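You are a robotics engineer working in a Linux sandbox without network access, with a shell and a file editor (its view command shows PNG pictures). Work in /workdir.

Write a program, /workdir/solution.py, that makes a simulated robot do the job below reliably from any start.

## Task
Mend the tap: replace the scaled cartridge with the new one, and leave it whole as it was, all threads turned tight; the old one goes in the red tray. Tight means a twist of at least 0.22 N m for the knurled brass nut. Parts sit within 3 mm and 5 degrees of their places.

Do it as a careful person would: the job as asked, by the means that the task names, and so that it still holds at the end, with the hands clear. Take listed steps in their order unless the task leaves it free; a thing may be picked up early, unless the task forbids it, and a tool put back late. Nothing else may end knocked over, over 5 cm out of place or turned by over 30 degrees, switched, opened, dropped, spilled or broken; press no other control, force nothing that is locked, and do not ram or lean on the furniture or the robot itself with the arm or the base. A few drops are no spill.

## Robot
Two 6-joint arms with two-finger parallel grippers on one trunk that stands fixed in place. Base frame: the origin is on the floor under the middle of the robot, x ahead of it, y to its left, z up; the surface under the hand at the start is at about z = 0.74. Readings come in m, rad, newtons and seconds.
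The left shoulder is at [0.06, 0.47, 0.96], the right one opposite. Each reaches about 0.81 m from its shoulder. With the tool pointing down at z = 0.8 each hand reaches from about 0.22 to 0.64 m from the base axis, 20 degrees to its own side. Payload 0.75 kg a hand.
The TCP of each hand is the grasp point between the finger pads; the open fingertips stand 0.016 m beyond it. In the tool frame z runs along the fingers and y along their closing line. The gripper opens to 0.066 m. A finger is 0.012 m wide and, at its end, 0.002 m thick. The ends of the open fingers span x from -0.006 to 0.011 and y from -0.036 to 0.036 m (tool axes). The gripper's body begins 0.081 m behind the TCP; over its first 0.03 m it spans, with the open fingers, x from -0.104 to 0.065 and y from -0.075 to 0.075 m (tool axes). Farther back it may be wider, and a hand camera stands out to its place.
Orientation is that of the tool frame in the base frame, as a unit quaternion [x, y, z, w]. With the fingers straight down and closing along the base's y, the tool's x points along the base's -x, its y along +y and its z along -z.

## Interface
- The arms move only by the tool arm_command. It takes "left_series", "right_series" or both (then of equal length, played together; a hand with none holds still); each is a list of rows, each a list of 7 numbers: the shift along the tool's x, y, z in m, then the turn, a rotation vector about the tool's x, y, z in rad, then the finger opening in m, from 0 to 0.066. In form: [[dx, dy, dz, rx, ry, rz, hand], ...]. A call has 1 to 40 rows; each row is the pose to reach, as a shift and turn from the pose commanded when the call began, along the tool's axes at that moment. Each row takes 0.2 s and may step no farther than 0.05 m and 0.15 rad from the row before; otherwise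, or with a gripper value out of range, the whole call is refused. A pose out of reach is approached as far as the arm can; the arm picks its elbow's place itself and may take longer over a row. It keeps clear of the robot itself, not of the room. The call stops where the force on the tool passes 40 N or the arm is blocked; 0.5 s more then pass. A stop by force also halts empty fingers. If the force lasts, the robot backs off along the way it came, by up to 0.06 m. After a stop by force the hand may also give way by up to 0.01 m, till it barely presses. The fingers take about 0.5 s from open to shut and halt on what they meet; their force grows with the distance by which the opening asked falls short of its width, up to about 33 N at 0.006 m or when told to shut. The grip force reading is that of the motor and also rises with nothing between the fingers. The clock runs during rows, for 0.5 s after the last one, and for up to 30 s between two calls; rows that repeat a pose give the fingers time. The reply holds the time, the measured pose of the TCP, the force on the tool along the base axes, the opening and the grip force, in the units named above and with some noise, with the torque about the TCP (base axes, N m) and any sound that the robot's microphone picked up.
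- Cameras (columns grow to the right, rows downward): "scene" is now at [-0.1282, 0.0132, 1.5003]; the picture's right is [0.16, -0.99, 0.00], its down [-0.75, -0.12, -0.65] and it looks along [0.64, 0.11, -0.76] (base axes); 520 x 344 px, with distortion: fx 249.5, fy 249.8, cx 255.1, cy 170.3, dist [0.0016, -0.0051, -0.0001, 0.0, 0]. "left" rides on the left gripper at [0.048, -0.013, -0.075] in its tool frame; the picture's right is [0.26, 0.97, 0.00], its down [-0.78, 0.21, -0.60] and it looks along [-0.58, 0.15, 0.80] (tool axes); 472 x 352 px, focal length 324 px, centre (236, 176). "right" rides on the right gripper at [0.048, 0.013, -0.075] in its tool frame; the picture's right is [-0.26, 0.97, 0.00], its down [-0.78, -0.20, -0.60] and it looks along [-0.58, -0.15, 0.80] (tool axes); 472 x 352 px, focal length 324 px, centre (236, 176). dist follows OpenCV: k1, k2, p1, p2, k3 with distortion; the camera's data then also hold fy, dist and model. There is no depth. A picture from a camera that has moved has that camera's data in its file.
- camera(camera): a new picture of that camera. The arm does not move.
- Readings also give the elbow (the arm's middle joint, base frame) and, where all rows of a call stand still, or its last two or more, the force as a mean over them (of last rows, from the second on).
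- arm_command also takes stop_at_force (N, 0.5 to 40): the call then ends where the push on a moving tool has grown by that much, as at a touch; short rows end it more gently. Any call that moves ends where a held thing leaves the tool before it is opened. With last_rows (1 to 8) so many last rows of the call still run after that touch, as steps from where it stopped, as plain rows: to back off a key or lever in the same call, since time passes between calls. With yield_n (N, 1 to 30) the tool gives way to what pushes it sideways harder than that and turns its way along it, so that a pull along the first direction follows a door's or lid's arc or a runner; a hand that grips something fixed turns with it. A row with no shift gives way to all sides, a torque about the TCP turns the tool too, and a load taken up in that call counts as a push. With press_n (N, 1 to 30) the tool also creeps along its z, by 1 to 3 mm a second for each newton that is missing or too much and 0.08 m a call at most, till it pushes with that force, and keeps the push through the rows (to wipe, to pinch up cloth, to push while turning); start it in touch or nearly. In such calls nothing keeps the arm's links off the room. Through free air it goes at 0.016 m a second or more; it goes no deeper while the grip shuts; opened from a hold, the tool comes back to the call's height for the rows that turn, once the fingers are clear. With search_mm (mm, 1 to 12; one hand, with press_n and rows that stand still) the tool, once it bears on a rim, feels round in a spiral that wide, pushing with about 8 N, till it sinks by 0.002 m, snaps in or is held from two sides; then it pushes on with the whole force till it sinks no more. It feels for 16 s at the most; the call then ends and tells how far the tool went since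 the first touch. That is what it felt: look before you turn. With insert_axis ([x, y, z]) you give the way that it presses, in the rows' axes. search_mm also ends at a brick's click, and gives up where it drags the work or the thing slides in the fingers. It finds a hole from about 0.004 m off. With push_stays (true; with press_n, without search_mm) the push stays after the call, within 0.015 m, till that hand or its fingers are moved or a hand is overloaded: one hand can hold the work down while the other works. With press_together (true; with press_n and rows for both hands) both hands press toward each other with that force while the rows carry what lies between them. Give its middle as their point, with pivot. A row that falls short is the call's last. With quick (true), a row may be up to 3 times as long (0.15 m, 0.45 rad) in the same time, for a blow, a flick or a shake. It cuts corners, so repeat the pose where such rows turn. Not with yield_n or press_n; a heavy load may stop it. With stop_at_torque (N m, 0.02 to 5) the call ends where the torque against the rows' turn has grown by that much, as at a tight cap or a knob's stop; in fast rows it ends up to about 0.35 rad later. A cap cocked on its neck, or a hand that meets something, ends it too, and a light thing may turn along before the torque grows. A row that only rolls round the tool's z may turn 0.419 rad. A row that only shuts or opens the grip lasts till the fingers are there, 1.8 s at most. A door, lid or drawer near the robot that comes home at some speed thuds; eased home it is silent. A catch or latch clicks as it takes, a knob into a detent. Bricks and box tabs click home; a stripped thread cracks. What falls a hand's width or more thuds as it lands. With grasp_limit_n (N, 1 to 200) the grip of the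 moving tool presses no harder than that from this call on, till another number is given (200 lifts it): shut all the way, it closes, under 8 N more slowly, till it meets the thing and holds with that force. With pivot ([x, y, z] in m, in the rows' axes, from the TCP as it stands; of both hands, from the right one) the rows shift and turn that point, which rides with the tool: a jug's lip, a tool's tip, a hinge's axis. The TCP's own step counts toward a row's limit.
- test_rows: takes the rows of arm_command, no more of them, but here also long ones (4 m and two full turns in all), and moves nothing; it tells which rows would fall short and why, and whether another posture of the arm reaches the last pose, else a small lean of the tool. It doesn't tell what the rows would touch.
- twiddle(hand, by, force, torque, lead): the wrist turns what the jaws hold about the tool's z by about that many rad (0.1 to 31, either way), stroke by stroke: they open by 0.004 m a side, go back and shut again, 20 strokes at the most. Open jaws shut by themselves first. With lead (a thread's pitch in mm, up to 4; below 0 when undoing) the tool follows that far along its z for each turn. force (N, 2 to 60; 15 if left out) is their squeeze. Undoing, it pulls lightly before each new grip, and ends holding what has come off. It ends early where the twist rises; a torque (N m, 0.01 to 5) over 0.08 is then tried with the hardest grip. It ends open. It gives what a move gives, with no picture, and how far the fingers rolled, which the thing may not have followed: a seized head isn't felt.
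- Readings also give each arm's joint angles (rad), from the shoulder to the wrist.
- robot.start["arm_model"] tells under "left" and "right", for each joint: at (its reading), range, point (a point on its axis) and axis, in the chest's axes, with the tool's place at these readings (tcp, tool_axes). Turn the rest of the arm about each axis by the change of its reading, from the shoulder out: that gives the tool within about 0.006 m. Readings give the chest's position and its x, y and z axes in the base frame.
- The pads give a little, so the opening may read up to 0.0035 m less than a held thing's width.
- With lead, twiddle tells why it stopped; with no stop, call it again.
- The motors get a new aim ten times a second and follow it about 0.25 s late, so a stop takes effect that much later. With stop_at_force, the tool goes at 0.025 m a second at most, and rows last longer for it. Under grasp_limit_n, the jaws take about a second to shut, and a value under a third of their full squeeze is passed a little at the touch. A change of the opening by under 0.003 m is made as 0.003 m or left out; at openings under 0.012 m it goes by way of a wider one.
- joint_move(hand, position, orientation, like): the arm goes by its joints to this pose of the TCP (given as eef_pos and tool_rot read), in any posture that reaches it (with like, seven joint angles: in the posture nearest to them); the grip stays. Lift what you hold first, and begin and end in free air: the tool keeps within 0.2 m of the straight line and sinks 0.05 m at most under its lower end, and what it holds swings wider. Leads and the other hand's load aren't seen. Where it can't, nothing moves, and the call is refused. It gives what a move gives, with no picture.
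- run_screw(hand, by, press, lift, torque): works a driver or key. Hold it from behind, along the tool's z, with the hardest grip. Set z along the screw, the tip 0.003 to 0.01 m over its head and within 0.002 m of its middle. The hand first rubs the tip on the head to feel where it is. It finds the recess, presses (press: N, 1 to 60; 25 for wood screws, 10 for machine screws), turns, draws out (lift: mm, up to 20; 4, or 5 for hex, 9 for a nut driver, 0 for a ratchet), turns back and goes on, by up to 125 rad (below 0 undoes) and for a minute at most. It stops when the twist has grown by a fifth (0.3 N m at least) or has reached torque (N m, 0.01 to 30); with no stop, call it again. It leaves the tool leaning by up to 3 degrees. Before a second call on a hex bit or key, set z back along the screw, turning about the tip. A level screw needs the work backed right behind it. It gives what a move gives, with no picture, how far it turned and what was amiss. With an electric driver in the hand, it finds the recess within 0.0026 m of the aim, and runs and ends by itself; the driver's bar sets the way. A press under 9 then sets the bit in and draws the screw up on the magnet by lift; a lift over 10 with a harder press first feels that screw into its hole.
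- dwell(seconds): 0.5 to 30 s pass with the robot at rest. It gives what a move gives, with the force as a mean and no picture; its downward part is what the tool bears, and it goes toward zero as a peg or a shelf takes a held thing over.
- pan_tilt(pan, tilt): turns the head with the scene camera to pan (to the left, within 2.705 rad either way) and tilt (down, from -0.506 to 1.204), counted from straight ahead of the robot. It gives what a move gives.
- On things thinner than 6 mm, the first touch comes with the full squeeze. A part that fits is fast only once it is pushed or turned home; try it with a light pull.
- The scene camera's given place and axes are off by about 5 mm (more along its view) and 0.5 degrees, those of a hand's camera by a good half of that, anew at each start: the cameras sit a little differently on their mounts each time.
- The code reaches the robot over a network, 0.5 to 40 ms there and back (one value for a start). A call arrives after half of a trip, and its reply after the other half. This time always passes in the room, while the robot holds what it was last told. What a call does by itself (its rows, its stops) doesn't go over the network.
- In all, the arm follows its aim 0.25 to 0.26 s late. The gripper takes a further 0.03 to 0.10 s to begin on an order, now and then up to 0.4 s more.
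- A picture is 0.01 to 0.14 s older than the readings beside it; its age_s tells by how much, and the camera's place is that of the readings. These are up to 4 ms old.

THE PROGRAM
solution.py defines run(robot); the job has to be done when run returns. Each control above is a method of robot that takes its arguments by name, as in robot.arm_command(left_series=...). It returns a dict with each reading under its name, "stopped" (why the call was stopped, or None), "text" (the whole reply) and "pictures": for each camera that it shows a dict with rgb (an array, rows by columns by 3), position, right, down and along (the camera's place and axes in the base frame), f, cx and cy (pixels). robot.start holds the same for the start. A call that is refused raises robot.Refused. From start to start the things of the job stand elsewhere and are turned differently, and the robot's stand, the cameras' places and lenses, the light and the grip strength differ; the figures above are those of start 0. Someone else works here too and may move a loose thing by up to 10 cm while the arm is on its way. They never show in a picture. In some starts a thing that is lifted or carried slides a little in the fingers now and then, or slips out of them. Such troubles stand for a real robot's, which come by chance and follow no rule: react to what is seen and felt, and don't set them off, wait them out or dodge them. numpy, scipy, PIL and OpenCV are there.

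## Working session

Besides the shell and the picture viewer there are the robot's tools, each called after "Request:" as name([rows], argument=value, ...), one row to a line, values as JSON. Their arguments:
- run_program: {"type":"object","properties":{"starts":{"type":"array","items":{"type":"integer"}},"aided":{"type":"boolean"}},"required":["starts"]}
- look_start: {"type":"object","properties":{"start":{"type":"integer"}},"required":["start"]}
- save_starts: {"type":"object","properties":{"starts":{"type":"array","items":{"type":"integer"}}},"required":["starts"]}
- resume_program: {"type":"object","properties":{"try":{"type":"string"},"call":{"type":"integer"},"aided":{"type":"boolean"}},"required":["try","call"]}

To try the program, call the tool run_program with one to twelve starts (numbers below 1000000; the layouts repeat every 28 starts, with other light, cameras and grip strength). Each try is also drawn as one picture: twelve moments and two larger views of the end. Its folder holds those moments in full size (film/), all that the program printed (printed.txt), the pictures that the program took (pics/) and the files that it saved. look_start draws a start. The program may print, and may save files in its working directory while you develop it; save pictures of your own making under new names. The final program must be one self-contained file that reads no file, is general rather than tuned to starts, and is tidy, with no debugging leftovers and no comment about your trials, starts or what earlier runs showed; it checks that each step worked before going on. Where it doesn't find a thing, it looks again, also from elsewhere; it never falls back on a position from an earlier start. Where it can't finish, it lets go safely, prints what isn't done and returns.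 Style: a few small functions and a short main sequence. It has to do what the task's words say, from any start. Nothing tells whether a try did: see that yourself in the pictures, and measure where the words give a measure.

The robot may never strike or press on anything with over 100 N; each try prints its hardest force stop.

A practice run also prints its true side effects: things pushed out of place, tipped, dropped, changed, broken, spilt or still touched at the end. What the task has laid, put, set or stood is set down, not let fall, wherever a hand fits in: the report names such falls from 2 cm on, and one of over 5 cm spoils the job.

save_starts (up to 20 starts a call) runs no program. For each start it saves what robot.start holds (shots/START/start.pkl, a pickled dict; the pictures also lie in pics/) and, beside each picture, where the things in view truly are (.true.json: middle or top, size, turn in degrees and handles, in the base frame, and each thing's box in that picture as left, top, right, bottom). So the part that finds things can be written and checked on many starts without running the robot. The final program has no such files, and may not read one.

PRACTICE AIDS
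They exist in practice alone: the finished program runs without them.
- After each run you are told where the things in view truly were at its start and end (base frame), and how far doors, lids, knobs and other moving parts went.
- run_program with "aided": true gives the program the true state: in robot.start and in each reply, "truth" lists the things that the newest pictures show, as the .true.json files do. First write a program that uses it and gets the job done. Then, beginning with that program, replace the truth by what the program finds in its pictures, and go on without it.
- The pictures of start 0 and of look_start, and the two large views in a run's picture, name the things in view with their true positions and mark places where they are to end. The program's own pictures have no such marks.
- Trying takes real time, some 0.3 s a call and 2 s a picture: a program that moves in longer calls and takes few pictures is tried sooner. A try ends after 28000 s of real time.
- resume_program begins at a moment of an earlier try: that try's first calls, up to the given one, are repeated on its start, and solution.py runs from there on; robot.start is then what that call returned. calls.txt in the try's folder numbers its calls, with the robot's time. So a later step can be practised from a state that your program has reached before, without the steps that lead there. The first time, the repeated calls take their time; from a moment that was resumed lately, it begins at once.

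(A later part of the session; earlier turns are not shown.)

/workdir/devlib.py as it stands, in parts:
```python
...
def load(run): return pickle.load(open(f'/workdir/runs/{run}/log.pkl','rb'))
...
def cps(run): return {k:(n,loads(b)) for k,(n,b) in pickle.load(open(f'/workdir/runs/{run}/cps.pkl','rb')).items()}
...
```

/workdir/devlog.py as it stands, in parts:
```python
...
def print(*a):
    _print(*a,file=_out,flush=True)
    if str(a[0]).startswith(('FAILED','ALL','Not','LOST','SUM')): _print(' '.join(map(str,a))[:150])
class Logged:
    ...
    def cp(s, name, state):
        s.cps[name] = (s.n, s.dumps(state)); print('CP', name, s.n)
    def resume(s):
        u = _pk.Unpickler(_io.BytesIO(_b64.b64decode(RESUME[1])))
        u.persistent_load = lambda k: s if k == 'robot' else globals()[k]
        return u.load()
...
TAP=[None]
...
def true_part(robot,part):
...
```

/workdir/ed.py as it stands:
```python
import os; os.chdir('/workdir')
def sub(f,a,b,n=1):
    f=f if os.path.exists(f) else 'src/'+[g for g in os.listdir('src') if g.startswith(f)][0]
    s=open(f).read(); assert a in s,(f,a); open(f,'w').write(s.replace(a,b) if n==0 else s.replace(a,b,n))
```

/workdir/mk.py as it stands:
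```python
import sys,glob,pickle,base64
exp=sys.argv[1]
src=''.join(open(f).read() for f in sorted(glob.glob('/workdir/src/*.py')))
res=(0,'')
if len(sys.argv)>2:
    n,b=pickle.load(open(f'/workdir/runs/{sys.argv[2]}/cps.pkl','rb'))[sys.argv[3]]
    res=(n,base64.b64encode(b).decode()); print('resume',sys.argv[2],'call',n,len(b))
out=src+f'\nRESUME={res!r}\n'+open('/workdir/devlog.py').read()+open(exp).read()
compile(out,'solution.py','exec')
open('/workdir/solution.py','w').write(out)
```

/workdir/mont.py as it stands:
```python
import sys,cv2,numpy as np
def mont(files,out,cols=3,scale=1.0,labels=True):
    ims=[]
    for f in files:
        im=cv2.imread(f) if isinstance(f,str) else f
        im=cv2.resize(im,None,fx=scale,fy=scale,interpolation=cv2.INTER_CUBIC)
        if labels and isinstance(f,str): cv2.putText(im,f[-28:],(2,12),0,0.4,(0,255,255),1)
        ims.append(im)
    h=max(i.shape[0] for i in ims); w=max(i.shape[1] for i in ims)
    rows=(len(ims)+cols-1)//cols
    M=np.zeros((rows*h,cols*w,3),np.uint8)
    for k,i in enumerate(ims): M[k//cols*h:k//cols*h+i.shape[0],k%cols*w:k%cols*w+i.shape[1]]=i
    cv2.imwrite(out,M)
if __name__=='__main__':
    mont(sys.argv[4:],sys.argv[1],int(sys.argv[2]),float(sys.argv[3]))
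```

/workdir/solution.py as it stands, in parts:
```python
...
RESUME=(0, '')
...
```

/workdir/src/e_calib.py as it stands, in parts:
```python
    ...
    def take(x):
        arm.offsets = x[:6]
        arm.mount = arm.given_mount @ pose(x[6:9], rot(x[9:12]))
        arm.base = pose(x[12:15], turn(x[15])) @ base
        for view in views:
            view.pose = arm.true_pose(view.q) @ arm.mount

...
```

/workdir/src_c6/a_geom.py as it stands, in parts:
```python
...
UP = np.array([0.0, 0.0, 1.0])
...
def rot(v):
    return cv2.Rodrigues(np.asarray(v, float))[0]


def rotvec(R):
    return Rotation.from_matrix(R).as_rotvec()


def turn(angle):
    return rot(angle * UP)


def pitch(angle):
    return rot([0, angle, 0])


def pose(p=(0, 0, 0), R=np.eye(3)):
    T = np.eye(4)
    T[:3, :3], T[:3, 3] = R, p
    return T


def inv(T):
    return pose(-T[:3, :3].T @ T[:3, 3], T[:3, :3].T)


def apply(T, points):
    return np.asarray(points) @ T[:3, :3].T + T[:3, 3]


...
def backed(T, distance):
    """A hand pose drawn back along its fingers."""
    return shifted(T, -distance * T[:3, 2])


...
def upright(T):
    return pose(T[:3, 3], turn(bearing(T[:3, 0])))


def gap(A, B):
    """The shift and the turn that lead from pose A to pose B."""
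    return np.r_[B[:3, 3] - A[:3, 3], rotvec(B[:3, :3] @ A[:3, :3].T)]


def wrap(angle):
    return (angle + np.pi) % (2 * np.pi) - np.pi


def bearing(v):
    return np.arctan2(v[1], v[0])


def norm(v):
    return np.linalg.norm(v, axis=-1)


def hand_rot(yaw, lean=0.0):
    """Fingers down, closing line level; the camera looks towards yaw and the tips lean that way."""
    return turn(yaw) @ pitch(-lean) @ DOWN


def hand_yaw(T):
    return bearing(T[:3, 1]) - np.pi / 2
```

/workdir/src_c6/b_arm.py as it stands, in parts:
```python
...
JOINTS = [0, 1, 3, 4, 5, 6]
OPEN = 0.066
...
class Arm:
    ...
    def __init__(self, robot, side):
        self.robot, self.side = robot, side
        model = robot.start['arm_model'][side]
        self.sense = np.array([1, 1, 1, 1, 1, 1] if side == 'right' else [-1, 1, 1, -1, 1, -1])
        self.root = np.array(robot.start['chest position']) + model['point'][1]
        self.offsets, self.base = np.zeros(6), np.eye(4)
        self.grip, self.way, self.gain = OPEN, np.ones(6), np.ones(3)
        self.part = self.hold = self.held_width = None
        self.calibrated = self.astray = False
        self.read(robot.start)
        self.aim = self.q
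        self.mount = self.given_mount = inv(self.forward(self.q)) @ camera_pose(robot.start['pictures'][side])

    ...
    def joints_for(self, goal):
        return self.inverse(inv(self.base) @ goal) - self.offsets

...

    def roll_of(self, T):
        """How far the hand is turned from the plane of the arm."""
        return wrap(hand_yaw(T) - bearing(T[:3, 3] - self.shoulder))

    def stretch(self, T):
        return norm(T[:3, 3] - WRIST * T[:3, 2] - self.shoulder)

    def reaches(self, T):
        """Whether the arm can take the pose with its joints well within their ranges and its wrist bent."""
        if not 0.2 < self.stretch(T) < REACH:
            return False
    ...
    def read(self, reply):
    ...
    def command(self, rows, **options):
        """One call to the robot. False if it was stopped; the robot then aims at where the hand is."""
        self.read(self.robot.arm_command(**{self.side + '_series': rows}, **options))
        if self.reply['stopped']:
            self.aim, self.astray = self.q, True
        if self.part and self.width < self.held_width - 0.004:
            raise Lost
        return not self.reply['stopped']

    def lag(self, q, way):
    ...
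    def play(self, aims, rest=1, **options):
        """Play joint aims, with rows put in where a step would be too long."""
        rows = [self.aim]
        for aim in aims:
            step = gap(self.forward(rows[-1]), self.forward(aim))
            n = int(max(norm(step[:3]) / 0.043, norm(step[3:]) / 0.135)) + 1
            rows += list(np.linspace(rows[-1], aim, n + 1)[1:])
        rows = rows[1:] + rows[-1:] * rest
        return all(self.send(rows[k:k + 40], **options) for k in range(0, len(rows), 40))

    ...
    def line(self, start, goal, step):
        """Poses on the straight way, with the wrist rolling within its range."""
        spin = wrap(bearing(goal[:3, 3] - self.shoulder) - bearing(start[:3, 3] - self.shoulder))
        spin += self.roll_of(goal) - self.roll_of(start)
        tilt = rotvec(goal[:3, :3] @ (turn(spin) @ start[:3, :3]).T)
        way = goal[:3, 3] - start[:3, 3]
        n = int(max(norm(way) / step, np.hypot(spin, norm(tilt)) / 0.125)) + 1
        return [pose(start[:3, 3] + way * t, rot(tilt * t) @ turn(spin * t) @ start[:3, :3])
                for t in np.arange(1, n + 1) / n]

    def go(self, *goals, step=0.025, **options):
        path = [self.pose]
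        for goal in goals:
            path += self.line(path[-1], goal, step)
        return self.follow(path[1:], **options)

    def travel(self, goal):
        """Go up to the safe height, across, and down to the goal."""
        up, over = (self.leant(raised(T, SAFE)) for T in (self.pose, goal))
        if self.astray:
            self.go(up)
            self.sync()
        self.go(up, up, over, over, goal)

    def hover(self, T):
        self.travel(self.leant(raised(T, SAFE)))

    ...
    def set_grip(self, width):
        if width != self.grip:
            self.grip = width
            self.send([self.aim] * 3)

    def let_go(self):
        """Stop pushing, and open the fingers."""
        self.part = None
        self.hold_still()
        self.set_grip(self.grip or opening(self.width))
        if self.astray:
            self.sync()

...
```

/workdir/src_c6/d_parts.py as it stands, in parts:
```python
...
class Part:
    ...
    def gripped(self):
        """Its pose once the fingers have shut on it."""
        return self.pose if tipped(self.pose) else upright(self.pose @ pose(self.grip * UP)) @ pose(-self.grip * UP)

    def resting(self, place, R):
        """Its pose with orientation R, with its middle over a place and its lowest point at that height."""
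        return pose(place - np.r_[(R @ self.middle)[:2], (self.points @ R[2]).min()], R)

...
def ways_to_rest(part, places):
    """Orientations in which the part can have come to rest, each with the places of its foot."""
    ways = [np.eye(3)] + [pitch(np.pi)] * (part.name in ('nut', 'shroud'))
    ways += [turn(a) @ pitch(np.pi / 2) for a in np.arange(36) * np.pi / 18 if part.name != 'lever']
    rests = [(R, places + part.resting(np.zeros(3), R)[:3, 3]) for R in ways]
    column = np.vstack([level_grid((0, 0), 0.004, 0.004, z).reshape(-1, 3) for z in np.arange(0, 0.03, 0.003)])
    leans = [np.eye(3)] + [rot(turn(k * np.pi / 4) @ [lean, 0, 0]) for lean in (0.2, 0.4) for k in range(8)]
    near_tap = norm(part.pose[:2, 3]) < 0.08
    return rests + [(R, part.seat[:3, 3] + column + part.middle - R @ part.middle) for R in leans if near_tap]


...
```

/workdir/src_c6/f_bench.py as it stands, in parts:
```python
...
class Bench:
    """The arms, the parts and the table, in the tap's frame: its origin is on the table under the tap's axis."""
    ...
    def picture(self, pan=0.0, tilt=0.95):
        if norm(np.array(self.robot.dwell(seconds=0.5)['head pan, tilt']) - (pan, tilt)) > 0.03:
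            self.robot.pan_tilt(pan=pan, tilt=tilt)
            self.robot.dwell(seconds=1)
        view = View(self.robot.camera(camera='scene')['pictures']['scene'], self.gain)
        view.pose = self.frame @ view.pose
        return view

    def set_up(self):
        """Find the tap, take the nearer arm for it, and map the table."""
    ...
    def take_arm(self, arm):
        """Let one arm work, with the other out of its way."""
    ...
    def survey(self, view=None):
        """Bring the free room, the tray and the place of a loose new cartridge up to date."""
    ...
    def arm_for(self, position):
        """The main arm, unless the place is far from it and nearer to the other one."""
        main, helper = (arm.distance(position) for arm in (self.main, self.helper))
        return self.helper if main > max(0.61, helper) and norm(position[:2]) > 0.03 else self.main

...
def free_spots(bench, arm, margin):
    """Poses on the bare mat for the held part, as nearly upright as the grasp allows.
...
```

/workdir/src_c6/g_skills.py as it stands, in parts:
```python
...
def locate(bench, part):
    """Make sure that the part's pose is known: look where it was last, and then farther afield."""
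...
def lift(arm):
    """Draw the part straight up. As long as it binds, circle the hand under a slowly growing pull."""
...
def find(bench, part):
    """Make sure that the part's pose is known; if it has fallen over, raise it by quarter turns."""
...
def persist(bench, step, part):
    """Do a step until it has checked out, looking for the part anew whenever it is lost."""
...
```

```bash
cd /workdir && python3 - <<'E'
from ed import sub
sub('e_','(30, 15, 8) if len(views) < 3 else (15, 6)','(48, 24, 12, 6)[min(len(views), 3) - 1:]')
E
OMP_NUM_THREADS=1 python3 t45.py 034 0 1 2 3 4 5 > /tmp/o.txt; wc -l /tmp/o.txt; grep -E "BAD|nothing" /tmp/o.txt; sed -n '/STEP take_off shroud/,/STEP take_off nut/p' runs/037_start2026/log.txt | cut -c1-250
```

```text
132 /tmp/o.txt
034_start1008 3 nothing
037_start2005 0 n8 edges 105 (8) err 0.29 (0.44) off [-0.  -0.6  0.8 -0.2 -0.9 -0.9] d [-158.6  203.1   31. ] BAD
037_start2005 1 n8 edges 105 (8) err 0.28 (0.44) off [-0.  -0.6  0.8 -0.2 -0.9 -0.9] d [-158.6  203.1   31. ] BAD
037_start2005 2 n8 edges 105 (8) err 0.29 (0.44) off [-0.  -0.6  0.8 -0.2 -0.9 -0.9] d [-158.6  203.1   31. ] BAD
037_start2005 3 n8 edges 105 (8) err 0.29 (0.44) off [-0.  -0.6  0.8 -0.2 -0.9 -0.9] d [-158.6  203.1   31. ] BAD
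037_start2005 4 n8 edges 95 (8) err 0.26 (0.44) off [-0.  -0.6  0.8 -0.3 -0.9 -1. ] d [-158.8  203.    31.2] BAD
037_start2005 5 n8 edges 95 (8) err 0.26 (0.44) off [-0.  -0.5  0.8 -0.3 -0.9 -1. ] d [-158.8  203.    31.2] BAD
037_start2007 3 nothing
037_start2027 3 n8 edges 14 (169) err 0.21 (0.25) off [-0.   0.3 -0.6 -3.6  0.6  5.8] d [ 0.1 69.5 -0.9] BAD
STEP take_off shroud
   SEEN see shroud 0.89 p[-0.8  0.  70.3] yaw0.0 tilt[0.3 0. ] moved[-0.8  0.   0.3] TRUTHERR[-0.8  0.  -0.2] 0 truetilt 0 call 59
  slide 14 trim[ 0.  -0.1] t81.2 p[ -0.7   0.2 114.2] tilt[-0.  0.] yaw0.1 F[-1.1 -0.4  3.4] M[-0.14  0.03 -0.02] w66.1 ff0.0 err[-0.   0.2 13.9] [0.  0.  0.1]
  slide 6 trim[-0.6 -0.2] t82.1 p[  0.5   0.3 107.2] tilt[0.1 0.2] yaw-0.1 F[2.7 2.6 3.7] M[-0.15  0.15 -0.02] w66.1 ff0.0 err[1.2 0.3 6.9] [ 0.2 -0.1 -0.1]
  slide 0 trim[-0.5 -0.4] t83.1 p[ -0.9   0.3 100.5] tilt[ 0.  -0.2] yaw-0.2 F[2.8 2.5 4.4] M[-0.13  0.24 -0.02] w66.1 ff0.1 err[-0.1  0.3  0.2] [-0.2 -0.  -0.3]
   SEEN see shroud 0.69 p[-0.6 -0.1 69.5] yaw-0.1 tilt[ 0.1 -0.1] moved[ 0.2 -0.2 -0.8] TRUTHERR[-0.6 -0.1 -1. ] -0 truetilt 0 call 64
shut t85.4 p[  0.3   0.1 104.5] tilt[ 0.1 -0.3] yaw-0.4 F[-11.4 -12.6  -1.9] M[ 0.06 -0.17  0.01] w51.1 ff28.3 heard: pop
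  slide 9 lift t86.3 p[  0.5   0.8 114.8] tilt[-0.1 -0.4] yaw-0.3 F[-4. -4. -6.] M[ 0.18 -0.08 -0.01] w51.1 ff28.2 err[ 0.3  0.7 10.3] [-0.1  0.2  0. ]
  slide 19 lift t87.2 p[  0.7   1.1 122.2] tilt[-0.2 -0.5] yaw-0.3 F[-1.2 -0.9 -6.2] M[ 0.21 -0.17  0.01] w51.1 ff27.9 err[ 0.4  1.  17.7] [-0.2  0.3  0. ]
  slide 27 lift t88.2 p[ -0.   -1.1 129.6] tilt[-0.2 -0.8] yaw-0.4 F[-0.8 -1.9 -5.9] M[ 0.24 -0.11  0.  ] w51.1 ff28.2 err[-0.3 -1.2 25.1] [-0.5  0.3 -0. ]
  slide 34 lift t89.1 p[  0.9   1.  139.3] tilt[-0.1 -0.4] yaw-0.4 F[-0.  -0.4 -6.9] M[ 0.1  -0.23  0.  ] w51.1 ff27.6 err[ 0.6  0.9 34.8] [-0.2  0.1 -0. ]
LOST t93.2 p[  0.3   0.9 197.9] tilt[0.9 0.5] yaw0.2 F[6.2 6.4 4.8] M[-0.14  0.18  0.03] w0.0 ff16.6 stopped in row 4 (right hand): the held thing left the tool; the commanded pose is now the measured one
CP lost74 74
STEP take_off shroud
   SEEN scan True shroud 0.44 p[-33.5 -75.2  43.7] yaw-90.3 tilt[ 0.2 57.3] moved[ -33.5  -76.5 -119.3] TRUTHERR[-30.5 -89.2 -48.8] -69 truetilt 35 call 83
   SEEN scan True shroud 0.46 p[ 31.9 -41.1  36.7] yaw85.4 tilt[ -5.3 -57.1] moved[  32.   -42.3 -126.3] TRUTHERR[ 34.9 -55.1 -55.8] 106 truetilt 35 call 85
   SEEN scan True shroud 0.87 p[-0.5  5.5 95.5] yaw-0.3 tilt[-8.  29.4] moved[ -0.5   4.2 -67.5] TRUTHERR[ 2.5 -8.5  3. ] 21 truetilt 35 call 87
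   SEEN see shroud 0.87 p[-0.6  4.  95.7] yaw-2.3 tilt[-6.9 30.5] moved[-0.1 -1.4  0.2] TRUTHERR[  2.4 -10.    3.2] 19 truetilt 35 call 89
  slide 14 trim[-0.6 -0.6] t141.6 p[ -2.2  18.  137.2] tilt[0.1 0.2] yaw-70.0 F[16.8 17.7  0.9] M[-0.12  0.2   0.  ] w66.1 ff0.1 err[ 1.3  1.2 15.4] [ 0.2 -0.1 -0.2]
  slide 6 trim[-0.8 -0.9] t142.5 p[ -3.1  17.5 129. ] tilt[0.3 0. ] yaw-69.8 F[18.4 19.3 -0.3] M[-0.11  0.19 -0.01] w66.1 ff0.0 err[0.3 0.7 7.2] [ 0.  -0.3 -0. ]
  slide 0 trim[-0.5 -0.8] t143.4 p[ -4.1  16.5 122.3] tilt[-0. -0.] yaw-69.5 F[2.  3.1 4.5] M[-0.28  0.11  0.02] w66.1 ff0.0 err[-0.6 -0.3  0.5] [-0.   0.   0.3]
   SEEN see shroud 0.84 p[ 0.1  3.1 95.9] yaw-0.8 tilt[-7.6 31.7] moved[ 0.7 -0.9  0.2] TRUTHERR[  3.1 -10.9   3.4] 20 truetilt 35 call 94
shut t145.9 p[ -4.4  16.6 123.5] tilt[-0.1 -0. ] yaw-69.5 F[-11.4 -11.3   0.1] M[ 0.14 -0.12 -0.01] w52.2 ff28.2
  slide 9 lift t146.8 p[ -4.1  17.5 132.9] tilt[0.1 0.2] yaw-69.5 F[ 7.6  8.4 -4.9] M[ 0.24 -0.1  -0.05] w52.2 ff27.9 err[0.3 0.8 9.4] [ 0.2 -0.2  0. ]
  slide 18 lift t147.8 p[ -5.   16.7 139.5] tilt[-0.1 -0.1] yaw-69.5 F[ 0.9  0.9 -7.5] M[ 0.22 -0.16 -0.01] w52.2 ff27.8 err[-0.6  0.1 16. ] [-0.   0.   0.1]
  slide 25 lift t148.7 p[ -5.3  16.8 147.3] tilt[-0.1  0. ] yaw-69.5 F[ 1.1  0.5 -6.5] M[ 0.2  -0.1  -0.01] w52.2 ff27.8 err[-0.9  0.2 23.8] [0.  0.  0.1]
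  slide 33 lift t149.6 p[ -3.1  17.2 154.2] tilt[-0.3 -0.3] yaw-69.7 F[-16.4 -17.3  -3.1] M[ 0.19 -0.15 -0.01] w52.2 ff27.3 err[ 1.2  0.6 30.7] [-0.3  0.3 -0.1]
   SEEN hand [0.77, 0.9, 0.9] shroud 0.90 p[  26.  -238.8  164.1] yaw162.0 tilt[-1.8 -0.3] moved[0.3 0.8 0.3] TRUTHERR[0.  1.2 0.6] 13 truetilt 3 call 105
  slide 13 trim[-0.3 -0.9] t162.9 p[  24.2 -235.2   44.7] tilt[  4.9 -31.9] yaw95.1 F[1.8 2.6 4.2] M[-0.12  0.15 -0.14] w52.2 ff28.3 err[ 0.5  1.8 12.5] [ 0.1 -0.3 -0.1]
  slide 10 trim[-0.3 -1. ] t163.8 p[  23.8 -236.7   42.3] tilt[  4.6 -32.1] yaw94.9 F[2.  1.8 2.8] M[-0.18  0.1  -0.13] w52.2 ff27.8 err[ 0.1  0.3 10.1] [-0.  -0.1 -0.3]
  slide 7 trim[-0.3 -0.9] t164.7 p[  23.6 -237.1   38.2] tilt[  4.5 -32.1] yaw95.2 F[0.1 0.8 4.8] M[-0.08  0.15 -0.17] w52.2 ff27.9 err[-0.  -0.2  5.9] [-0.1  0.3  0.1]
  slide 4 trim[-0.7 -0.7] t165.7 p[  24.4 -237.4   35.8] tilt[  4.6 -31.8] yaw95.4 F[2.4 1.6 2.7] M[-0.21  0.1  -0.07] w52.2 ff27.9 err[ 0.8 -0.4  3.5] [0.3 0.2 0.2]
  slide 1 trim[-0.7 -0.8] t166.6 p[  23.7 -236.9   33.3] tilt[  5.  -31.9] yaw95.2 F[3.  2.6 4.2] M[-0.12  0.24 -0.12] w52.2 ff28.0 err[0.1 0.  1. ] [ 0.1 -0.4  0.1]
  slide -2 trim[-1.  -0.8] t167.5 p[  24.1 -236.8   33. ] tilt[  4.6 -32.2] yaw95.1 F[-10.3  -6.6   7.3] M[ 0.15 -0.    0.12] w52.2 ff28.2 err[0.5 0.2 0.7] [-0.2  0.  -0.1]
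  slide -5 trim[-1.7 -0.9] t168.5 p[  25.1 -236.7   31.2] tilt[  4.8 -32. ] yaw95.3 F[-0.6  0.5  9.6] M[-0.13  0.39 -0.18] w51.8 ff27.2 err[ 1.5  0.2 -1.1] [-0.1 -0.1  0.1]
  slide -8 trim[-2.6 -0.9] t169.4 p[  25.4 -237.    30.6] tilt[  4.9 -32. ] yaw95.4 F[-0.6 -0.1 11.1] M[-0.25  0.42 -0.11] w51.8 ff27.4 err[ 1.8 -0.1 -1.7] [-0.  -0.1  0.3]
   SEEN see shroud 0.88 p[  25.5 -239.     0.9] yaw161.1 tilt[-0.5 -0.2] moved[-1.7  0.9  0.8] TRUTHERR[0.5 1.  0.4] 11 truetilt 0 call 118
CP s2 119
STEP unscrew nut
   SEEN see nut 0.00 p[ 0.   0.  73.5] yaw-0.0 tilt[-0.  0.] moved[ 0.  0. -0.] TRUTHERR[0. 0. 1.] -0 truetilt 0 call 122
LOST t179.7 p[  17.1 -174.5  193.3] tilt[-14.9 -33.8] yaw61.4 F[-18.1 -13.8  -1.9] M[ 0.04 -0.2   0.13] w65.8 ff0.1 right hand out of reach, approached as far as the arm can: row 9 (row 9: joint 5 at its end (1 is at the shoulder); short by 0.006 m a
CP lost122 122
STEP unscrew nut
   SEEN scan True nut 0.59 p[ 1.2 -0.6 73.7] yaw0.0 tilt[0.3 0. ] moved[ 1.2 -0.6  0.2] TRUTHERR[ 1.2 -0.6  1.2] 12 truetilt 0 call 129
   SEEN scan True nut 0.73 p[ 1.6 -1.6 74.4] yaw0.1 tilt[ 1.5 -0.1] moved[ 1.6 -1.6  0.9] TRUTHERR[ 1.6 -1.6  1.9] 12 truetilt 0 call 133
   SEEN see nut 0.84 p[ 0.8  0.9 73.8] yaw-0.0 tilt[-0.1  0. ] moved[ 0.8  0.9 -0.5] TRUTHERR[0.8 0.9 1.3] 12 truetilt 0 call 137
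  slide 14 trim[-0.1 -0.6] t217.4 p[  1.    2.1 113.1] tilt[0.  0.2] yaw-103.7 F[1.9 2.5 4.3] M[-0.23  0.1  -0.02] w65.8 ff0.1 err[ 0.2  1.2 15.2] [ 0.2 -0.   0.3]
  slide 6 trim[-0.6 -0.3] t218.4 p[  1.8   0.3 104.5] tilt[ 0.  -0.1] yaw-104.0 F[1.6 0.1 3.8] M[-0.16  0.21  0.  ] w65.8 ff0.0 err[ 1.  -0.6  6.7] [-0.1 -0.  -0. ]
  slide 0 trim[-0.5 -0.9] t219.3 p[ 0.6  2.1 97.7] tilt[ 0.1 -0. ] yaw-104.4 F[3.3 2.5 3.4] M[-0.15  0.17  0.  ] w65.8 ff0.2 err[-0.2  1.2 -0.1] [-0.  -0.1 -0.4]
   SEEN see nut 0.78 p[ 0.7  0.8 72.5] yaw0.0 tilt[-0.2  0.1] moved[-0.1 -0.1 -1.3] TRUTHERR[0.7 0.8 0. ] 12 truetilt 0 call 142
  slide 0 trim[-0.2 -0.1] t220.6 p[ 1.1  1.  96.8] tilt[0. 0.] yaw-103.8 F[-1.9 -1.  -5.1] M[ 0.1  -0.24  0.01] w65.8 ff0.1 err[0.4 0.3 0.3] [ 0.  -0.   0.2]
shut t222.7 p[ 1.   1.5 97.9] tilt[-0.1  0.1] yaw-103.8 F[-8.1 -8.4  0.1] M[0.22 0.06 0.02] w45.5 ff28.3
break t224.6 p[ 0.5  1.6 97.9] tilt[-0.2  0.1] yaw-86.7 F[-4.7 -4.4 -0.4] M[ 0.07 -0.43 -0.01] w45.5 ff28.5
stroke t230.3 p[ 2.2  0.  98.5] tilt[ 0.1 -0.2] yaw-166.1 F[5.7 6.1 1. ] M[-0.6   0.14 -0.04] w45.5 ff28.2
  slide 0 trim[-0.4 -0.9] t237.7 p[ 1.5  2.6 99.6] tilt[0.3 0.2] yaw-103.9 F[12.  11.6 -1.6] M[-0.24  0.12  0.03] w64.8 ff0.0 err[0.9 1.9 3. ] [ 0.2 -0.3  0.1]
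  slide 0 trim[-0.9 -1.3] t238.6 p[ 1.7  1.6 98.4] tilt[0.2 0.1] yaw-103.9 F[15.1 16.2 -2.5] M[-0.21  0.11 -0.01] w64.8 ff0.1 err[1.  0.8 1.8] [ 0.1 -0.2  0. ]
  slide 0 trim[-1.3 -1.2] t239.5 p[ 1.5  0.6 97.3] tilt[0.2 0. ] yaw-103.9 F[16.1 17.3 -1.4] M[-0.22  0.11 -0.02] w64.8 ff0.1 err[ 0.8 -0.2  0.7] [ 0.  -0.2  0.1]
shut t241.6 p[ 0.8  1.1 97.3] tilt[0.  0.2] yaw-103.8 F[0.  1.4 0.4] M[-0.02 -0.14  0.01] w45.8 ff28.0
break t243.5 p[ 0.5  1.2 97.3] tilt[-0.   0.1] yaw-87.0 F[-0.8  0.1  2.6] M[ 0.11 -0.23 -0.06] w45.8 ff28.0
stroke t249.2 p[ 1.9  0.  98.3] tilt[ 0.2 -0.1] yaw-166.3 F[-1.3 -0.6  0.2] M[-0.42  0.1  -0.09] w45.8 ff28.3
  slide 0 trim[-0.3 -0.5] t256.5 p[ 1.3  1.8 95.3] tilt[0.2 0. ] yaw-104.0 F[-3.1 -3.6  2.7] M[-0.07 -0.05  0.04] w64.8 ff0.2 err[ 0.6  1.  -1.3] [ 0.  -0.2 -0. ]
shut t258.6 p[ 0.9  2.2 95.7] tilt[ 0.1 -0. ] yaw-104.0 F[-14.7 -15.1  -0.1] M[ 0.13 -0.23  0.01] w46.2 ff27.8
break t260.5 p[ 0.4  2.3 95.6] tilt[-0.1 -0. ] yaw-87.2 F[-6.1 -4.1  0.1] M[ 0.11 -0.38 -0.05] w46.2 ff28.2
stroke t266.2 p[ 2.6  0.2 96.4] tilt[ 0.2 -0.2] yaw-166.4 F[-3.  -4.5 -0.4] M[-0.46  0.07 -0.09] w45.8 ff27.9
  slide 0 trim[0.2 0.2] t273.6 p[ 0.2  0.4 98. ] tilt[-0.2 -0.1] yaw-103.8 F[15.6 15.5 -1.8] M[-0.23  0.1   0.03] w65.1 ff0.1 err[-0.4 -0.4  1.4] [-0.1  0.2  0.2]
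shut t275.7 p[ 0.6  0.4 98. ] tilt[-0.1 -0.1] yaw-103.8 F[1.8 0.5 0.1] M[-0.05  0.    0.01] w46.2 ff28.0
break t277.6 p[ 0.5  0.4 98. ] tilt[-0.1 -0. ] yaw-87.0 F[-6.1 -5.6  0.4] M[ 0.03 -0.17 -0.03] w46.2 ff27.8
stroke t283.3 p[ 0.9 -0.7 98.9] tilt[-0.1 -0.3] yaw-166.1 F[-4.3 -4.5 -0.1] M[ 0.04 -0.11  0.  ] w46.2 ff27.6
pull t284.6 p[  0.1  -1.3 108.5] tilt[-0.4 -0.5] yaw-166.1 F[ 0.1  0.1 -7.7] M[ 0.19 -0.13 -0.01] w46.2 ff27.5 err[-0.8 -0.7  9.6] [-0.2  0.2  0. ]
back t286.0 p[ 0.9 -0.4 98.6] tilt[-0.2 -0.4] yaw-166.1 F[ 5.3  6.  12. ] M[-0.21  0.24 -0.01] w46.2 ff28.0 err[ 0.   0.3 -0.3] [-0.1  0.1  0. ]
   SEEN see nut 0.89 p[ 1.4  0.1 78.5] yaw-0.0 tilt[-0.1 -0. ] moved[1.4 0.1 1. ] TRUTHERR[1.4 0.1 1. ] -95 truetilt 0 call 179
CP s3 180
STEP take_off nut
```

```bash
cd /workdir && cat > t46.py <<'E'
from devlib import *
L=[l for l in load('037_start2026') if l[0]!='note']
print(L[0][2]['arm_model']['right']['range'], L[0][2]['arm_model']['left']['range'])
for k in range(116,132):
    n,kw,r=L[k]
    if 'right_eef_pos' in r: print(k,n,len(kw.get('right_series',[])),r['t'],np.round(r['right_eef_pos'],3),np.round(r['right_joint angles'],2),r['right_contact_force'],[l for l in r['text'].split('\n') if 'reach' in l or 'stopped' in l])
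E
OMP_NUM_THREADS=1 python3 t46.py
```

```text
[[-3.05433, 3.05433], [-1.81514, 1.22173], [0.0, 0.0], [0.03491, 3.10669], [-3.05433, 3.05433], [-1.8326, 2.19911], [-3.05433, 3.05433]] [[-3.05433, 3.05433], [-1.81514, 1.22173], [0.0, 0.0], [0.03491, 3.10669], [-3.05433, 3.05433], [-1.8326, 2.19911], [-3.05433, 3.05433]]
116 arm_command 3 171.6 [ 0.488 -0.305  0.773] [ 0.6   0.81  0.    1.44 -0.59  1.23 -0.81] [-0.7, -0.3, -1.3] []
117 arm_command 5 173.2 [ 0.484 -0.28   0.808] [ 0.65  0.77  0.    1.38 -0.56  1.34 -0.83] [-0.6, -1.1, -6.2] []
119 arm_command 11 176.2 [ 0.483 -0.279  0.936] [ 0.65  0.58  0.    1.26 -0.54  1.6  -0.99] [-0.4, -1.2, -6.0] []
120 arm_command 3 177.4 [ 0.483 -0.279  0.936] [ 0.65  0.58  0.    1.26 -0.54  1.6  -0.99] [-0.5, -1.1, -4.8] []
121 arm_command 38 179.7 [ 0.479 -0.243  0.935] [ 0.64  0.98  0.    0.56 -0.43  2.18 -0.59] [-18.0, -13.9, -1.9] ['right hand out of reach, approached as far as the arm can: row 9 (row 9: joint 5 at its end (1 is at the shoulder); short by 0.006 m and 0.122 rad)']
123 arm_command 22 184.7 [ 0.504 -0.082  0.867] [ 0.78  1.04  0.    0.51 -0.18  1.59 -3.06] [6.7, 6.4, 2.2] ['right hand out of reach, approached as far as the arm can: row 22 (row 22: joint 6 at its end (1 is at the shoulder); short by 0.01 m and 0.157 rad)']
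124 arm_command 28 185.5 [ 0.505 -0.083  0.862] [ 0.78  1.04  0.    0.53 -0.19  1.57 -3.06] [14.8, 12.3, 3.7] ['right hand out of reach, approached as far as the arm can: row 1 (row 1: joint 6 at its end (1 is at the shoulder); short by 0.006 m and 0.122 rad)']
125 dwell 0 186.5 [ 0.504 -0.083  0.862] [ 0.78  1.04  0.    0.53 -0.19  1.57 -3.06] [13.5, 12.3, 2.1] []
127 arm_command 3 187.7 [ 0.504 -0.083  0.862] [ 0.78  1.04  0.    0.53 -0.19  1.57 -3.06] [13.6, 11.9, 2.7] []
128 arm_command 32 190.8 [ 0.48  -0.096  0.862] [ 0.82  0.99  0.    0.65 -0.26  1.62 -2.15] [-10.0, -12.5, -4.5] ['stopped in row 14 (right hand): the force on the tool passed its limit at 40 N (the readings are from after the stop); the commanded pose is now the measured one']
130 arm_command 6 196.3 [ 0.48  -0.094  0.951] [ 0.82  0.86  0.    0.59 -0.26  1.7  -2.18] [0.1, -0.8, -6.0] []
131 joint_move 0 197.1 [ 0.48  -0.094  0.951] [ 0.82  0.86  0.    0.59 -0.26  1.7  -2.18] [4.8, 5.8, 0.1] []
```

```bash
cd /workdir && cat > p9.py <<'E'
from ed import sub
sub('b_','''        self.root = np.array(robot.start['chest position']) + model['point'][1]
''','''        self.root = np.array(robot.start['chest position']) + model['point'][1]
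        self.limits = np.transpose(np.array(model['range'])[JOINTS] + [0.02, -0.02])
''')
sub('b_','''    def roll_of(self, T):
        """How far the hand is turned from the plane of the arm."""
        return wrap(hand_yaw(T) - bearing(T[:3, 3] - self.shoulder))
''','''    def roll_of(self, T):
        """How far the hand is turned from the plane of the arm."""
        return wrap(hand_yaw(T) - bearing(T[:3, 3] - self.shoulder))

    def attitude(self, T):
        """The hand's lean from straight down (two angles) and its roll, as seen from the plane of the arm."""
        R = turn(-bearing(T[:3, 3] - self.shoulder)) @ T[:3, :3]
        lean = np.cross(R[:, 2], UP) / np.sinc(np.arccos(min(1, -R[2, 2])) / np.pi)
        return np.r_[lean[:2], wrap(hand_yaw(rot(-lean) @ R))]
''')
sub('b_','''        """Poses on the straight way, with the wrist rolling within its range."""
        spin = wrap(bearing(goal[:3, 3] - self.shoulder) - bearing(start[:3, 3] - self.shoulder))
        spin += self.roll_of(goal) - self.roll_of(start)
        tilt = rotvec(goal[:3, :3] @ (turn(spin) @ start[:3, :3]).T)
        way = goal[:3, 3] - start[:3, 3]
        n = int(max(norm(way) / step, np.hypot(spin, norm(tilt)) / 0.125)) + 1
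        return [pose(start[:3, 3] + way * t, rot(tilt * t) @ turn(spin * t) @ start[:3, :3])
                for t in np.arange(1, n + 1) / n]
''','''        """Poses on the straight way, with the wrist turning within its range."""
        first, last = (np.r_[T[:3, 3], self.attitude(T)] for T in (start, goal))
        n = int(max(norm((last - first)[:3]) / step, norm((last - first)[3:]) / 0.115)) + 1
        return [pose(x[:3], turn(bearing(x[:3] - self.shoulder)) @ rot([*x[3:5], 0]) @ hand_rot(x[5]))
                for x in np.linspace(first, last, n + 1)[1:]]
''')
sub('b_','''        """One call to the robot. False if it was stopped; the robot then aims at where the hand is."""
        self.read(self.robot.arm_command(**{self.side + '_series': rows}, **options))
        if self.reply['stopped']:
            self.aim, self.astray = self.q, True
''','''        """One call to the robot. False if it was stopped or fell short; the robot then aims at where the hand is."""
        self.read(self.robot.arm_command(**{self.side + '_series': rows}, **options))
        stopped = self.reply['stopped'] or 'out of reach' in self.reply['text']
        if stopped:
            self.aim, self.astray = self.q, True
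''')
sub('b_','''        return not self.reply['stopped']
''','''        return not stopped
''')
sub('b_','''        rows = [self.aim]
        for aim in aims:
''','''        rows = [self.aim]
        for aim in np.clip(aims, *self.limits):
''')
sub('d_','''    ways = [np.eye(3)] + [pitch(np.pi)] * (part.name in ('nut', 'shroud'))
''','''    standing = upright(part.pose)[:3, :3]
    ways = [standing] + [pitch(np.pi)] * (part.name in ('nut', 'shroud'))
''')
sub('d_','''    leans = [np.eye(3)] + [rot(turn(k * np.pi / 4) @ [lean, 0, 0]) for lean in (0.2, 0.4) for k in range(8)]
''','''    leans = [standing] + [rot(turn(k * np.pi / 4) @ [lean, 0, 0]) @ standing for lean in (0.2, 0.4, 0.65) for k in range(8)]
''')
E
python3 p9.py && cat > t47.py <<'E'
from devlib import *
b=cps('037_start2026')['s2'][1]; a=b.main
rng=np.random.default_rng(0); w=0
for _ in range(300):
    T=pose(rng.uniform(-.2,.2,3),rot(np.r_[rng.uniform(-.7,.7,2),0])@hand_rot(rng.uniform(-3,3)))
    G=a.line(a.pose,T,0.02)[-1]; w=max(w,norm(gap(G,T)))
print(w)
T=pose((0,0,0.1),hand_rot(0.3)); print(a.attitude(T),a.roll_of(T))
G=pose((0,0,0.195),hand_rot(bearing(-a.shoulder)-2.6))
print(np.array([a.joints_for(T) for T in a.line(a.pose,G,0.025)]).round(2)[::3])
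E
OMP_NUM_THREADS=1 python3 t47.py; cat exp5.py exp6.py | head -60
```

```text
8.648879640739617e-16
[ 0.    -0.    -0.485] -0.4849976292928915
[[ 0.65  0.58  1.25 -0.53  1.6  -0.88]
 [ 0.67  0.58  1.23 -0.49  1.58 -0.57]
 [ 0.69  0.59  1.2  -0.45  1.57 -0.26]
 [ 0.71  0.6   1.16 -0.4   1.56  0.05]
 [ 0.72  0.61  1.12 -0.36  1.55  0.36]
 [ 0.73  0.63  1.08 -0.31  1.55  0.68]
 [ 0.75  0.66  1.03 -0.27  1.55  0.99]
 [ 0.76  0.68  0.97 -0.22  1.56  1.3 ]
 [ 0.77  0.72  0.9  -0.17  1.57  1.61]
 [ 0.78  0.76  0.82 -0.12  1.59  1.93]
 [ 0.78  0.81  0.73 -0.07  1.62  2.25]
 [ 0.79  0.87  0.6  -0.02  1.66  2.57]]
def main(robot):
    bench=Bench(robot)
    for arm in bench.arms: arm.jump(arm.joints_for(arm.rest))
    bench.picture()
def main(robot):
    bench=robot.resume(); TAP[0]=bench.TAP; arm=bench.main
    b=bearing(-arm.shoulder); d=turn(b)[:,0]
    arm.hover(pose([0,0,0.2],hand_rot(b,0.2)))
    for s in (0.575,0.585,0.590,0.594,0.597,0.600,0.602):
        z=0.16; h=z+WRIST-arm.shoulder[2]
        T=pose(np.r_[(arm.shoulder+d*np.sqrt(s*s-h*h))[:2],z],hand_rot(b))
        arm.go(shifted(T,0.01*UP)); arm.go(T,step=0.004); Z=[];F=[]
        for k in range(4):
            arm.send([arm.aim]*3); Z.append(gap(T,arm.pose)[:3]); F.append(arm.force[0])
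        for a in (1.5,-1.5,1.5,-1.5):
            arm.roll(a,0.2); Z.append(gap(T,arm.pose)[:3]); F.append(arm.force[0])
        print('SUM',s,'z',np.round(np.array(Z)[:,2]*1000,1),'lat',np.round(norm(np.array(Z)[:,:2]).max()*1000,1),'F',np.round(F))
```

```bash
cd /workdir && cat > exp7.py <<'E'
def topple(bench,part,side,lean0=0.0):
    """dev only: lay a standing part over so that it falls on its side"""
    locate(bench,part); arm=bench.take_arm(bench.arm_for(part.pose[:3,3]))
    R=hand_rot(bearing(part.pose[:3,3]-arm.shoulder)+side,lean0)
    grasp=inv(part.gripped())@pose(apply(part.gripped(),part.grip*UP)-0.006*R[:,2],R)
    take(arm,part,grasp); lift(arm); bench.survey()
    spot=next(free_spots(bench,arm,0.035))
    Rh=hand_rot(bearing(spot[:3,3]-arm.shoulder)+side*0.5,0.95)
    goal=part.resting(spot[:3,3]*[1,1,0]+0.006*UP,Rh@arm.hold[:3,:3])
    arm.travel(goal@inv(arm.hold)); arm.let_go(); arm.set_grip(OPEN)
    arm.go(backed(arm.pose,0.06)); arm.hover(arm.pose)
    part.pose=upright(goal); part.known=False
def stand(bench,part):
    find(bench,part); return True
def main(robot):
    if RESUME[0]:
        bench=robot.resume(); TAP[0]=bench.TAP
    else:
        bench=Bench(robot); bench.set_up(); bench.k=0
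        true_part(robot,bench.parts[0]); bench.TAP=TAP[0]
    lever,shroud,nut,old,new=bench.parts
    todo=[lambda:topple(bench,new,0),lambda:persist(bench,stand,new),lambda:persist(bench,take_off,lever),lambda:persist(bench,take_off,shroud),
          lambda:topple(bench,shroud,0,-0.35),lambda:persist(bench,stand,shroud)]
    for k,f in enumerate(todo):
        if k<bench.k: continue
        bench.k=k; robot.cp(f's{k}',bench)
        try: f(); print('SUM ok',k)
        except (Failed,Lost,StopIteration) as e:
            print('FAILED',k,repr(e)); bench.arm.let_go(); bench.arm.hover(bench.arm.pose)
    bench.arm.travel(bench.arm.rest)
    bench.picture()
E
python3 mk.py exp7.py
```

```text
(no output)
```

Request:
run_program(starts=[2005,2029,2007], aided=true)

```text
start 2005: the program crashed; ended at 68 s after 45 calls; force stops 0; side effects: monobloc cartridge is still touched; picture: runs/038_start2005/film.png
truly, at the start (base frame, m): new cartridge middle [0.457, -0.158, 0.774], turned -126.0 degrees; chrome shroud middle [0.412, -0.02, 0.831], turned -90.0 degrees; tap lever middle [0.378, -0.02, 0.866], turned -90.0 degrees; red tray top [0.323, 0.131, 0.744], turned -83.0 degrees; red tray middle [0.323, 0.131, 0.752], turned -83.0 degrees; valve head middle [0.417, 0.42, 0.767], turned -90.0 degrees; leaflet middle [0.654, -0.007, 0.873], turned -92.0 degrees; valve head middle [0.337, 0.46, 0.767], turned -90.0 degrees; thermometer middle [0.507, 0.43, 0.76], turned -90.0 degrees
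truly, at the end (base frame, m): new cartridge middle [0.458, -0.157, 0.866], turned -146.0 degrees; chrome shroud middle [0.412, -0.02, 0.831], turned -90.0 degrees; tap lever middle [0.378, -0.02, 0.866], turned -90.0 degrees; red tray top [0.323, 0.131, 0.744], turned -83.0 degrees; leaflet middle [0.654, -0.007, 0.873], turned -92.0 degrees; valve head middle [0.337, 0.46, 0.767], turned -90.0 degrees; valve head middle [0.417, 0.42, 0.767], turned -90.0 degrees; valve head middle [0.417, 0.5, 0.767], turned -90.0 degrees; red tray middle [0.323, 0.131, 0.752], turned -83.0 degrees; air vent middle [0.507, 0.5, 0.783], turned -90.0 degrees; thermometer middle [0.507, 0.43, 0.76], turned -90.0 degrees; drilled block middle [0.507, 0.465, 0.751], turned -90.0 degrees
Traceback (most recent call last):
  File "solution.py", line 1536, in run
    try: main(robot)
         ~~~~^^^^^^^
  File "solution.py", line 1578, in main
    try: f(); print('SUM ok',k)
         ~^^
  File "solution.py", line 1573, in <lambda>
    todo=[lambda:topple(bench,new,0),lambda:persist(bench,stand,new),lambda:persist(bench,take_off,lever),lambda:persist(bench,take_off,shroud),
                 ~~~~~~^^^^^^^^^^^^^
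  File "solution.py", line 1561, in topple
    arm.travel(goal@inv(arm.hold)); arm.let_go(); arm.set_grip(OPEN)
    ~~~~~~~~~~^^^^^^^^^^^^^^^^^^^^
  File "solution.py", line 290, in travel
    self.go(up, up, over, over, goal)
    ~~~~~~~^^^^^^^^^^^^^^^^^^^^^^^^^^
  File "solution.py", line 282, in go
    return self.follow(path[1:], **options)
           ~~~~~~~~~~~^^^^^^^^^^^^^^^^^^^^^
  File "solution.py", line 263, in follow
    return self.play(aims, **options)
           ~~~~~~~~~^^^^^^^^^^^^^^^^^
  File "solution.py", line 253, in play
    return all(self.send(rows[k:k + 40], **options) for k in range(0, len(rows), 40))
  File "solution.py", line 253, in <genexpr>
    return all(self.send(rows[k:k + 40], **options) for k in range(0, len(rows), 40))
               ~~~~~~~~~^^^^^^^^^^^^^^^^^^^^^^^^^^^
  File "solution.py", line 243, in send
    return self.command([[*T[:3, 3].tolist(), *rotvec(T[:3, :3]).tolist(), self.grip] for T in steps], **options)
           ~~~~~~~~~~~~^^^^^^^^^^^^^^^^^^^^^^^^^^^^^^^^^^^^^^^^^^^^^^^^^^^^^^^^^^^^^^^^^^^^^^^^^^^^^^^^^^^^^^^^^^
  File "solution.py", line 224, in command
    self.read(self.robot.arm_command(**{self.side + '_series': rows}, **options))
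              ~~~~~~~~~~~~~~~~~~~~~~^^^^^^^^^^^^^^^^^^^^^^^^^^^^^^^^^^^^^^^^^^^^
  File "solution.py", line 1504, in call
    r = f(**kw); s.log.append((name, kw, r)); s.n += 1; return r
Refused: row 13 steps farther than a row can; nothing moved

start 2029: the program ran to its end; ended at 166 s after 113 calls; force stops 0; side effects: none; picture: runs/038_start2029/film.png
truly, at the start (base frame, m): new cartridge middle [0.277, -0.219, 0.774], turned 107.0 degrees; chrome shroud middle [0.412, -0.07, 0.831], turned -90.0 degrees; tap lever middle [0.378, -0.07, 0.866], turned -90.0 degrees; red tray top [0.391, 0.17, 0.744], turned -108.0 degrees; red tray middle [0.391, 0.17, 0.752], turned -108.0 degrees; leaflet middle [0.612, -0.001, 0.873], turned -85.0 degrees; valve head middle [0.417, 0.37, 0.767], turned -90.0 degrees; valve head middle [0.337, 0.41, 0.767], turned -90.0 degrees
truly, at the end (base frame, m): new cartridge middle [0.243, -0.26, 0.774], turned 107.0 degrees; knurled brass nut middle [0.412, -0.07, 0.828], turned -90.0 degrees; chrome shroud middle [0.316, -0.19, 0.761], turned -42.0 degrees; tap lever middle [0.384, -0.246, 0.752], turned -55.0 degrees; scaled cartridge middle [0.411, -0.07, 0.834], turned -90.0 degrees; red tray top [0.391, 0.17, 0.744], turned -108.0 degrees; valve head middle [0.337, 0.41, 0.767], turned -90.0 degrees; valve head middle [0.417, 0.45, 0.767], turned -90.0 degrees; valve head middle [0.417, 0.37, 0.767], turned -90.0 degrees; air vent middle [0.507, 0.45, 0.783], turned -90.0 degrees; thermometer middle [0.507, 0.38, 0.76], turned -90.0 degrees; drilled block middle [0.507, 0.415, 0.751], turned -90.0 degrees; red tray middle [0.391, 0.17, 0.752], turned -108.0 degrees
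FAILED 0 Lost()
SUM ok 1
SUM ok 2
SUM ok 3
FAILED 4 Lost()
SUM ok 5

start 2007: the program ran to its end; ended at 510 s after 273 calls; force stops 0; side effects: none; picture: runs/038_start2007/film.png
truly, at the start (base frame, m): new cartridge middle [0.367, 0.091, 0.774], turned 117.0 degrees; chrome shroud middle [0.462, 0.03, 0.831], turned -90.0 degrees; tap lever middle [0.428, 0.03, 0.866], turned -90.0 degrees; red tray top [0.446, 0.237, 0.744], turned -121.0 degrees; red tray middle [0.446, 0.237, 0.752], turned -121.0 degrees; valve head middle [0.467, 0.47, 0.767], turned -90.0 degrees; valve head middle [0.387, 0.51, 0.767], turned -90.0 degrees; leaflet middle [0.645, -0.004, 0.873], turned -92.0 degrees; thermometer middle [0.557, 0.48, 0.76], turned -90.0 degrees; valve head middle [0.467, 0.55, 0.767], turned -90.0 degrees; drilled block middle [0.557, 0.515, 0.751], turned -90.0 degrees; air vent middle [0.557, 0.55, 0.783], turned -90.0 degrees
truly, at the end (base frame, m): 
truly, parts that move: element tester range dial turns from 0 (shut) to 150 (open) degrees: 0 at the start, 0 to 0 on the way, 0 at the end
SUM ok 0
LOST t197.8 p[ 97.8 313.3 195.2] tilt[0.1 0.1] yaw-47.6 F[-0.8  0.  -7.2] M[-0.02 -0.34  0.04] w55.2 ff0.1
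LOST t300.8 p[ 59.7 340.  193.3] tilt[-29.    6.3] yaw-12.2 F[ 2.4 -1.1 -5.5] M[-0.08 -0.32 -0.05] w54.6 ff0.0
SUM ok 1
SUM ok 2
SUM ok 3
SUM ok 4
FAILED 5 Failed('there is no room on the table for the shroud')
```

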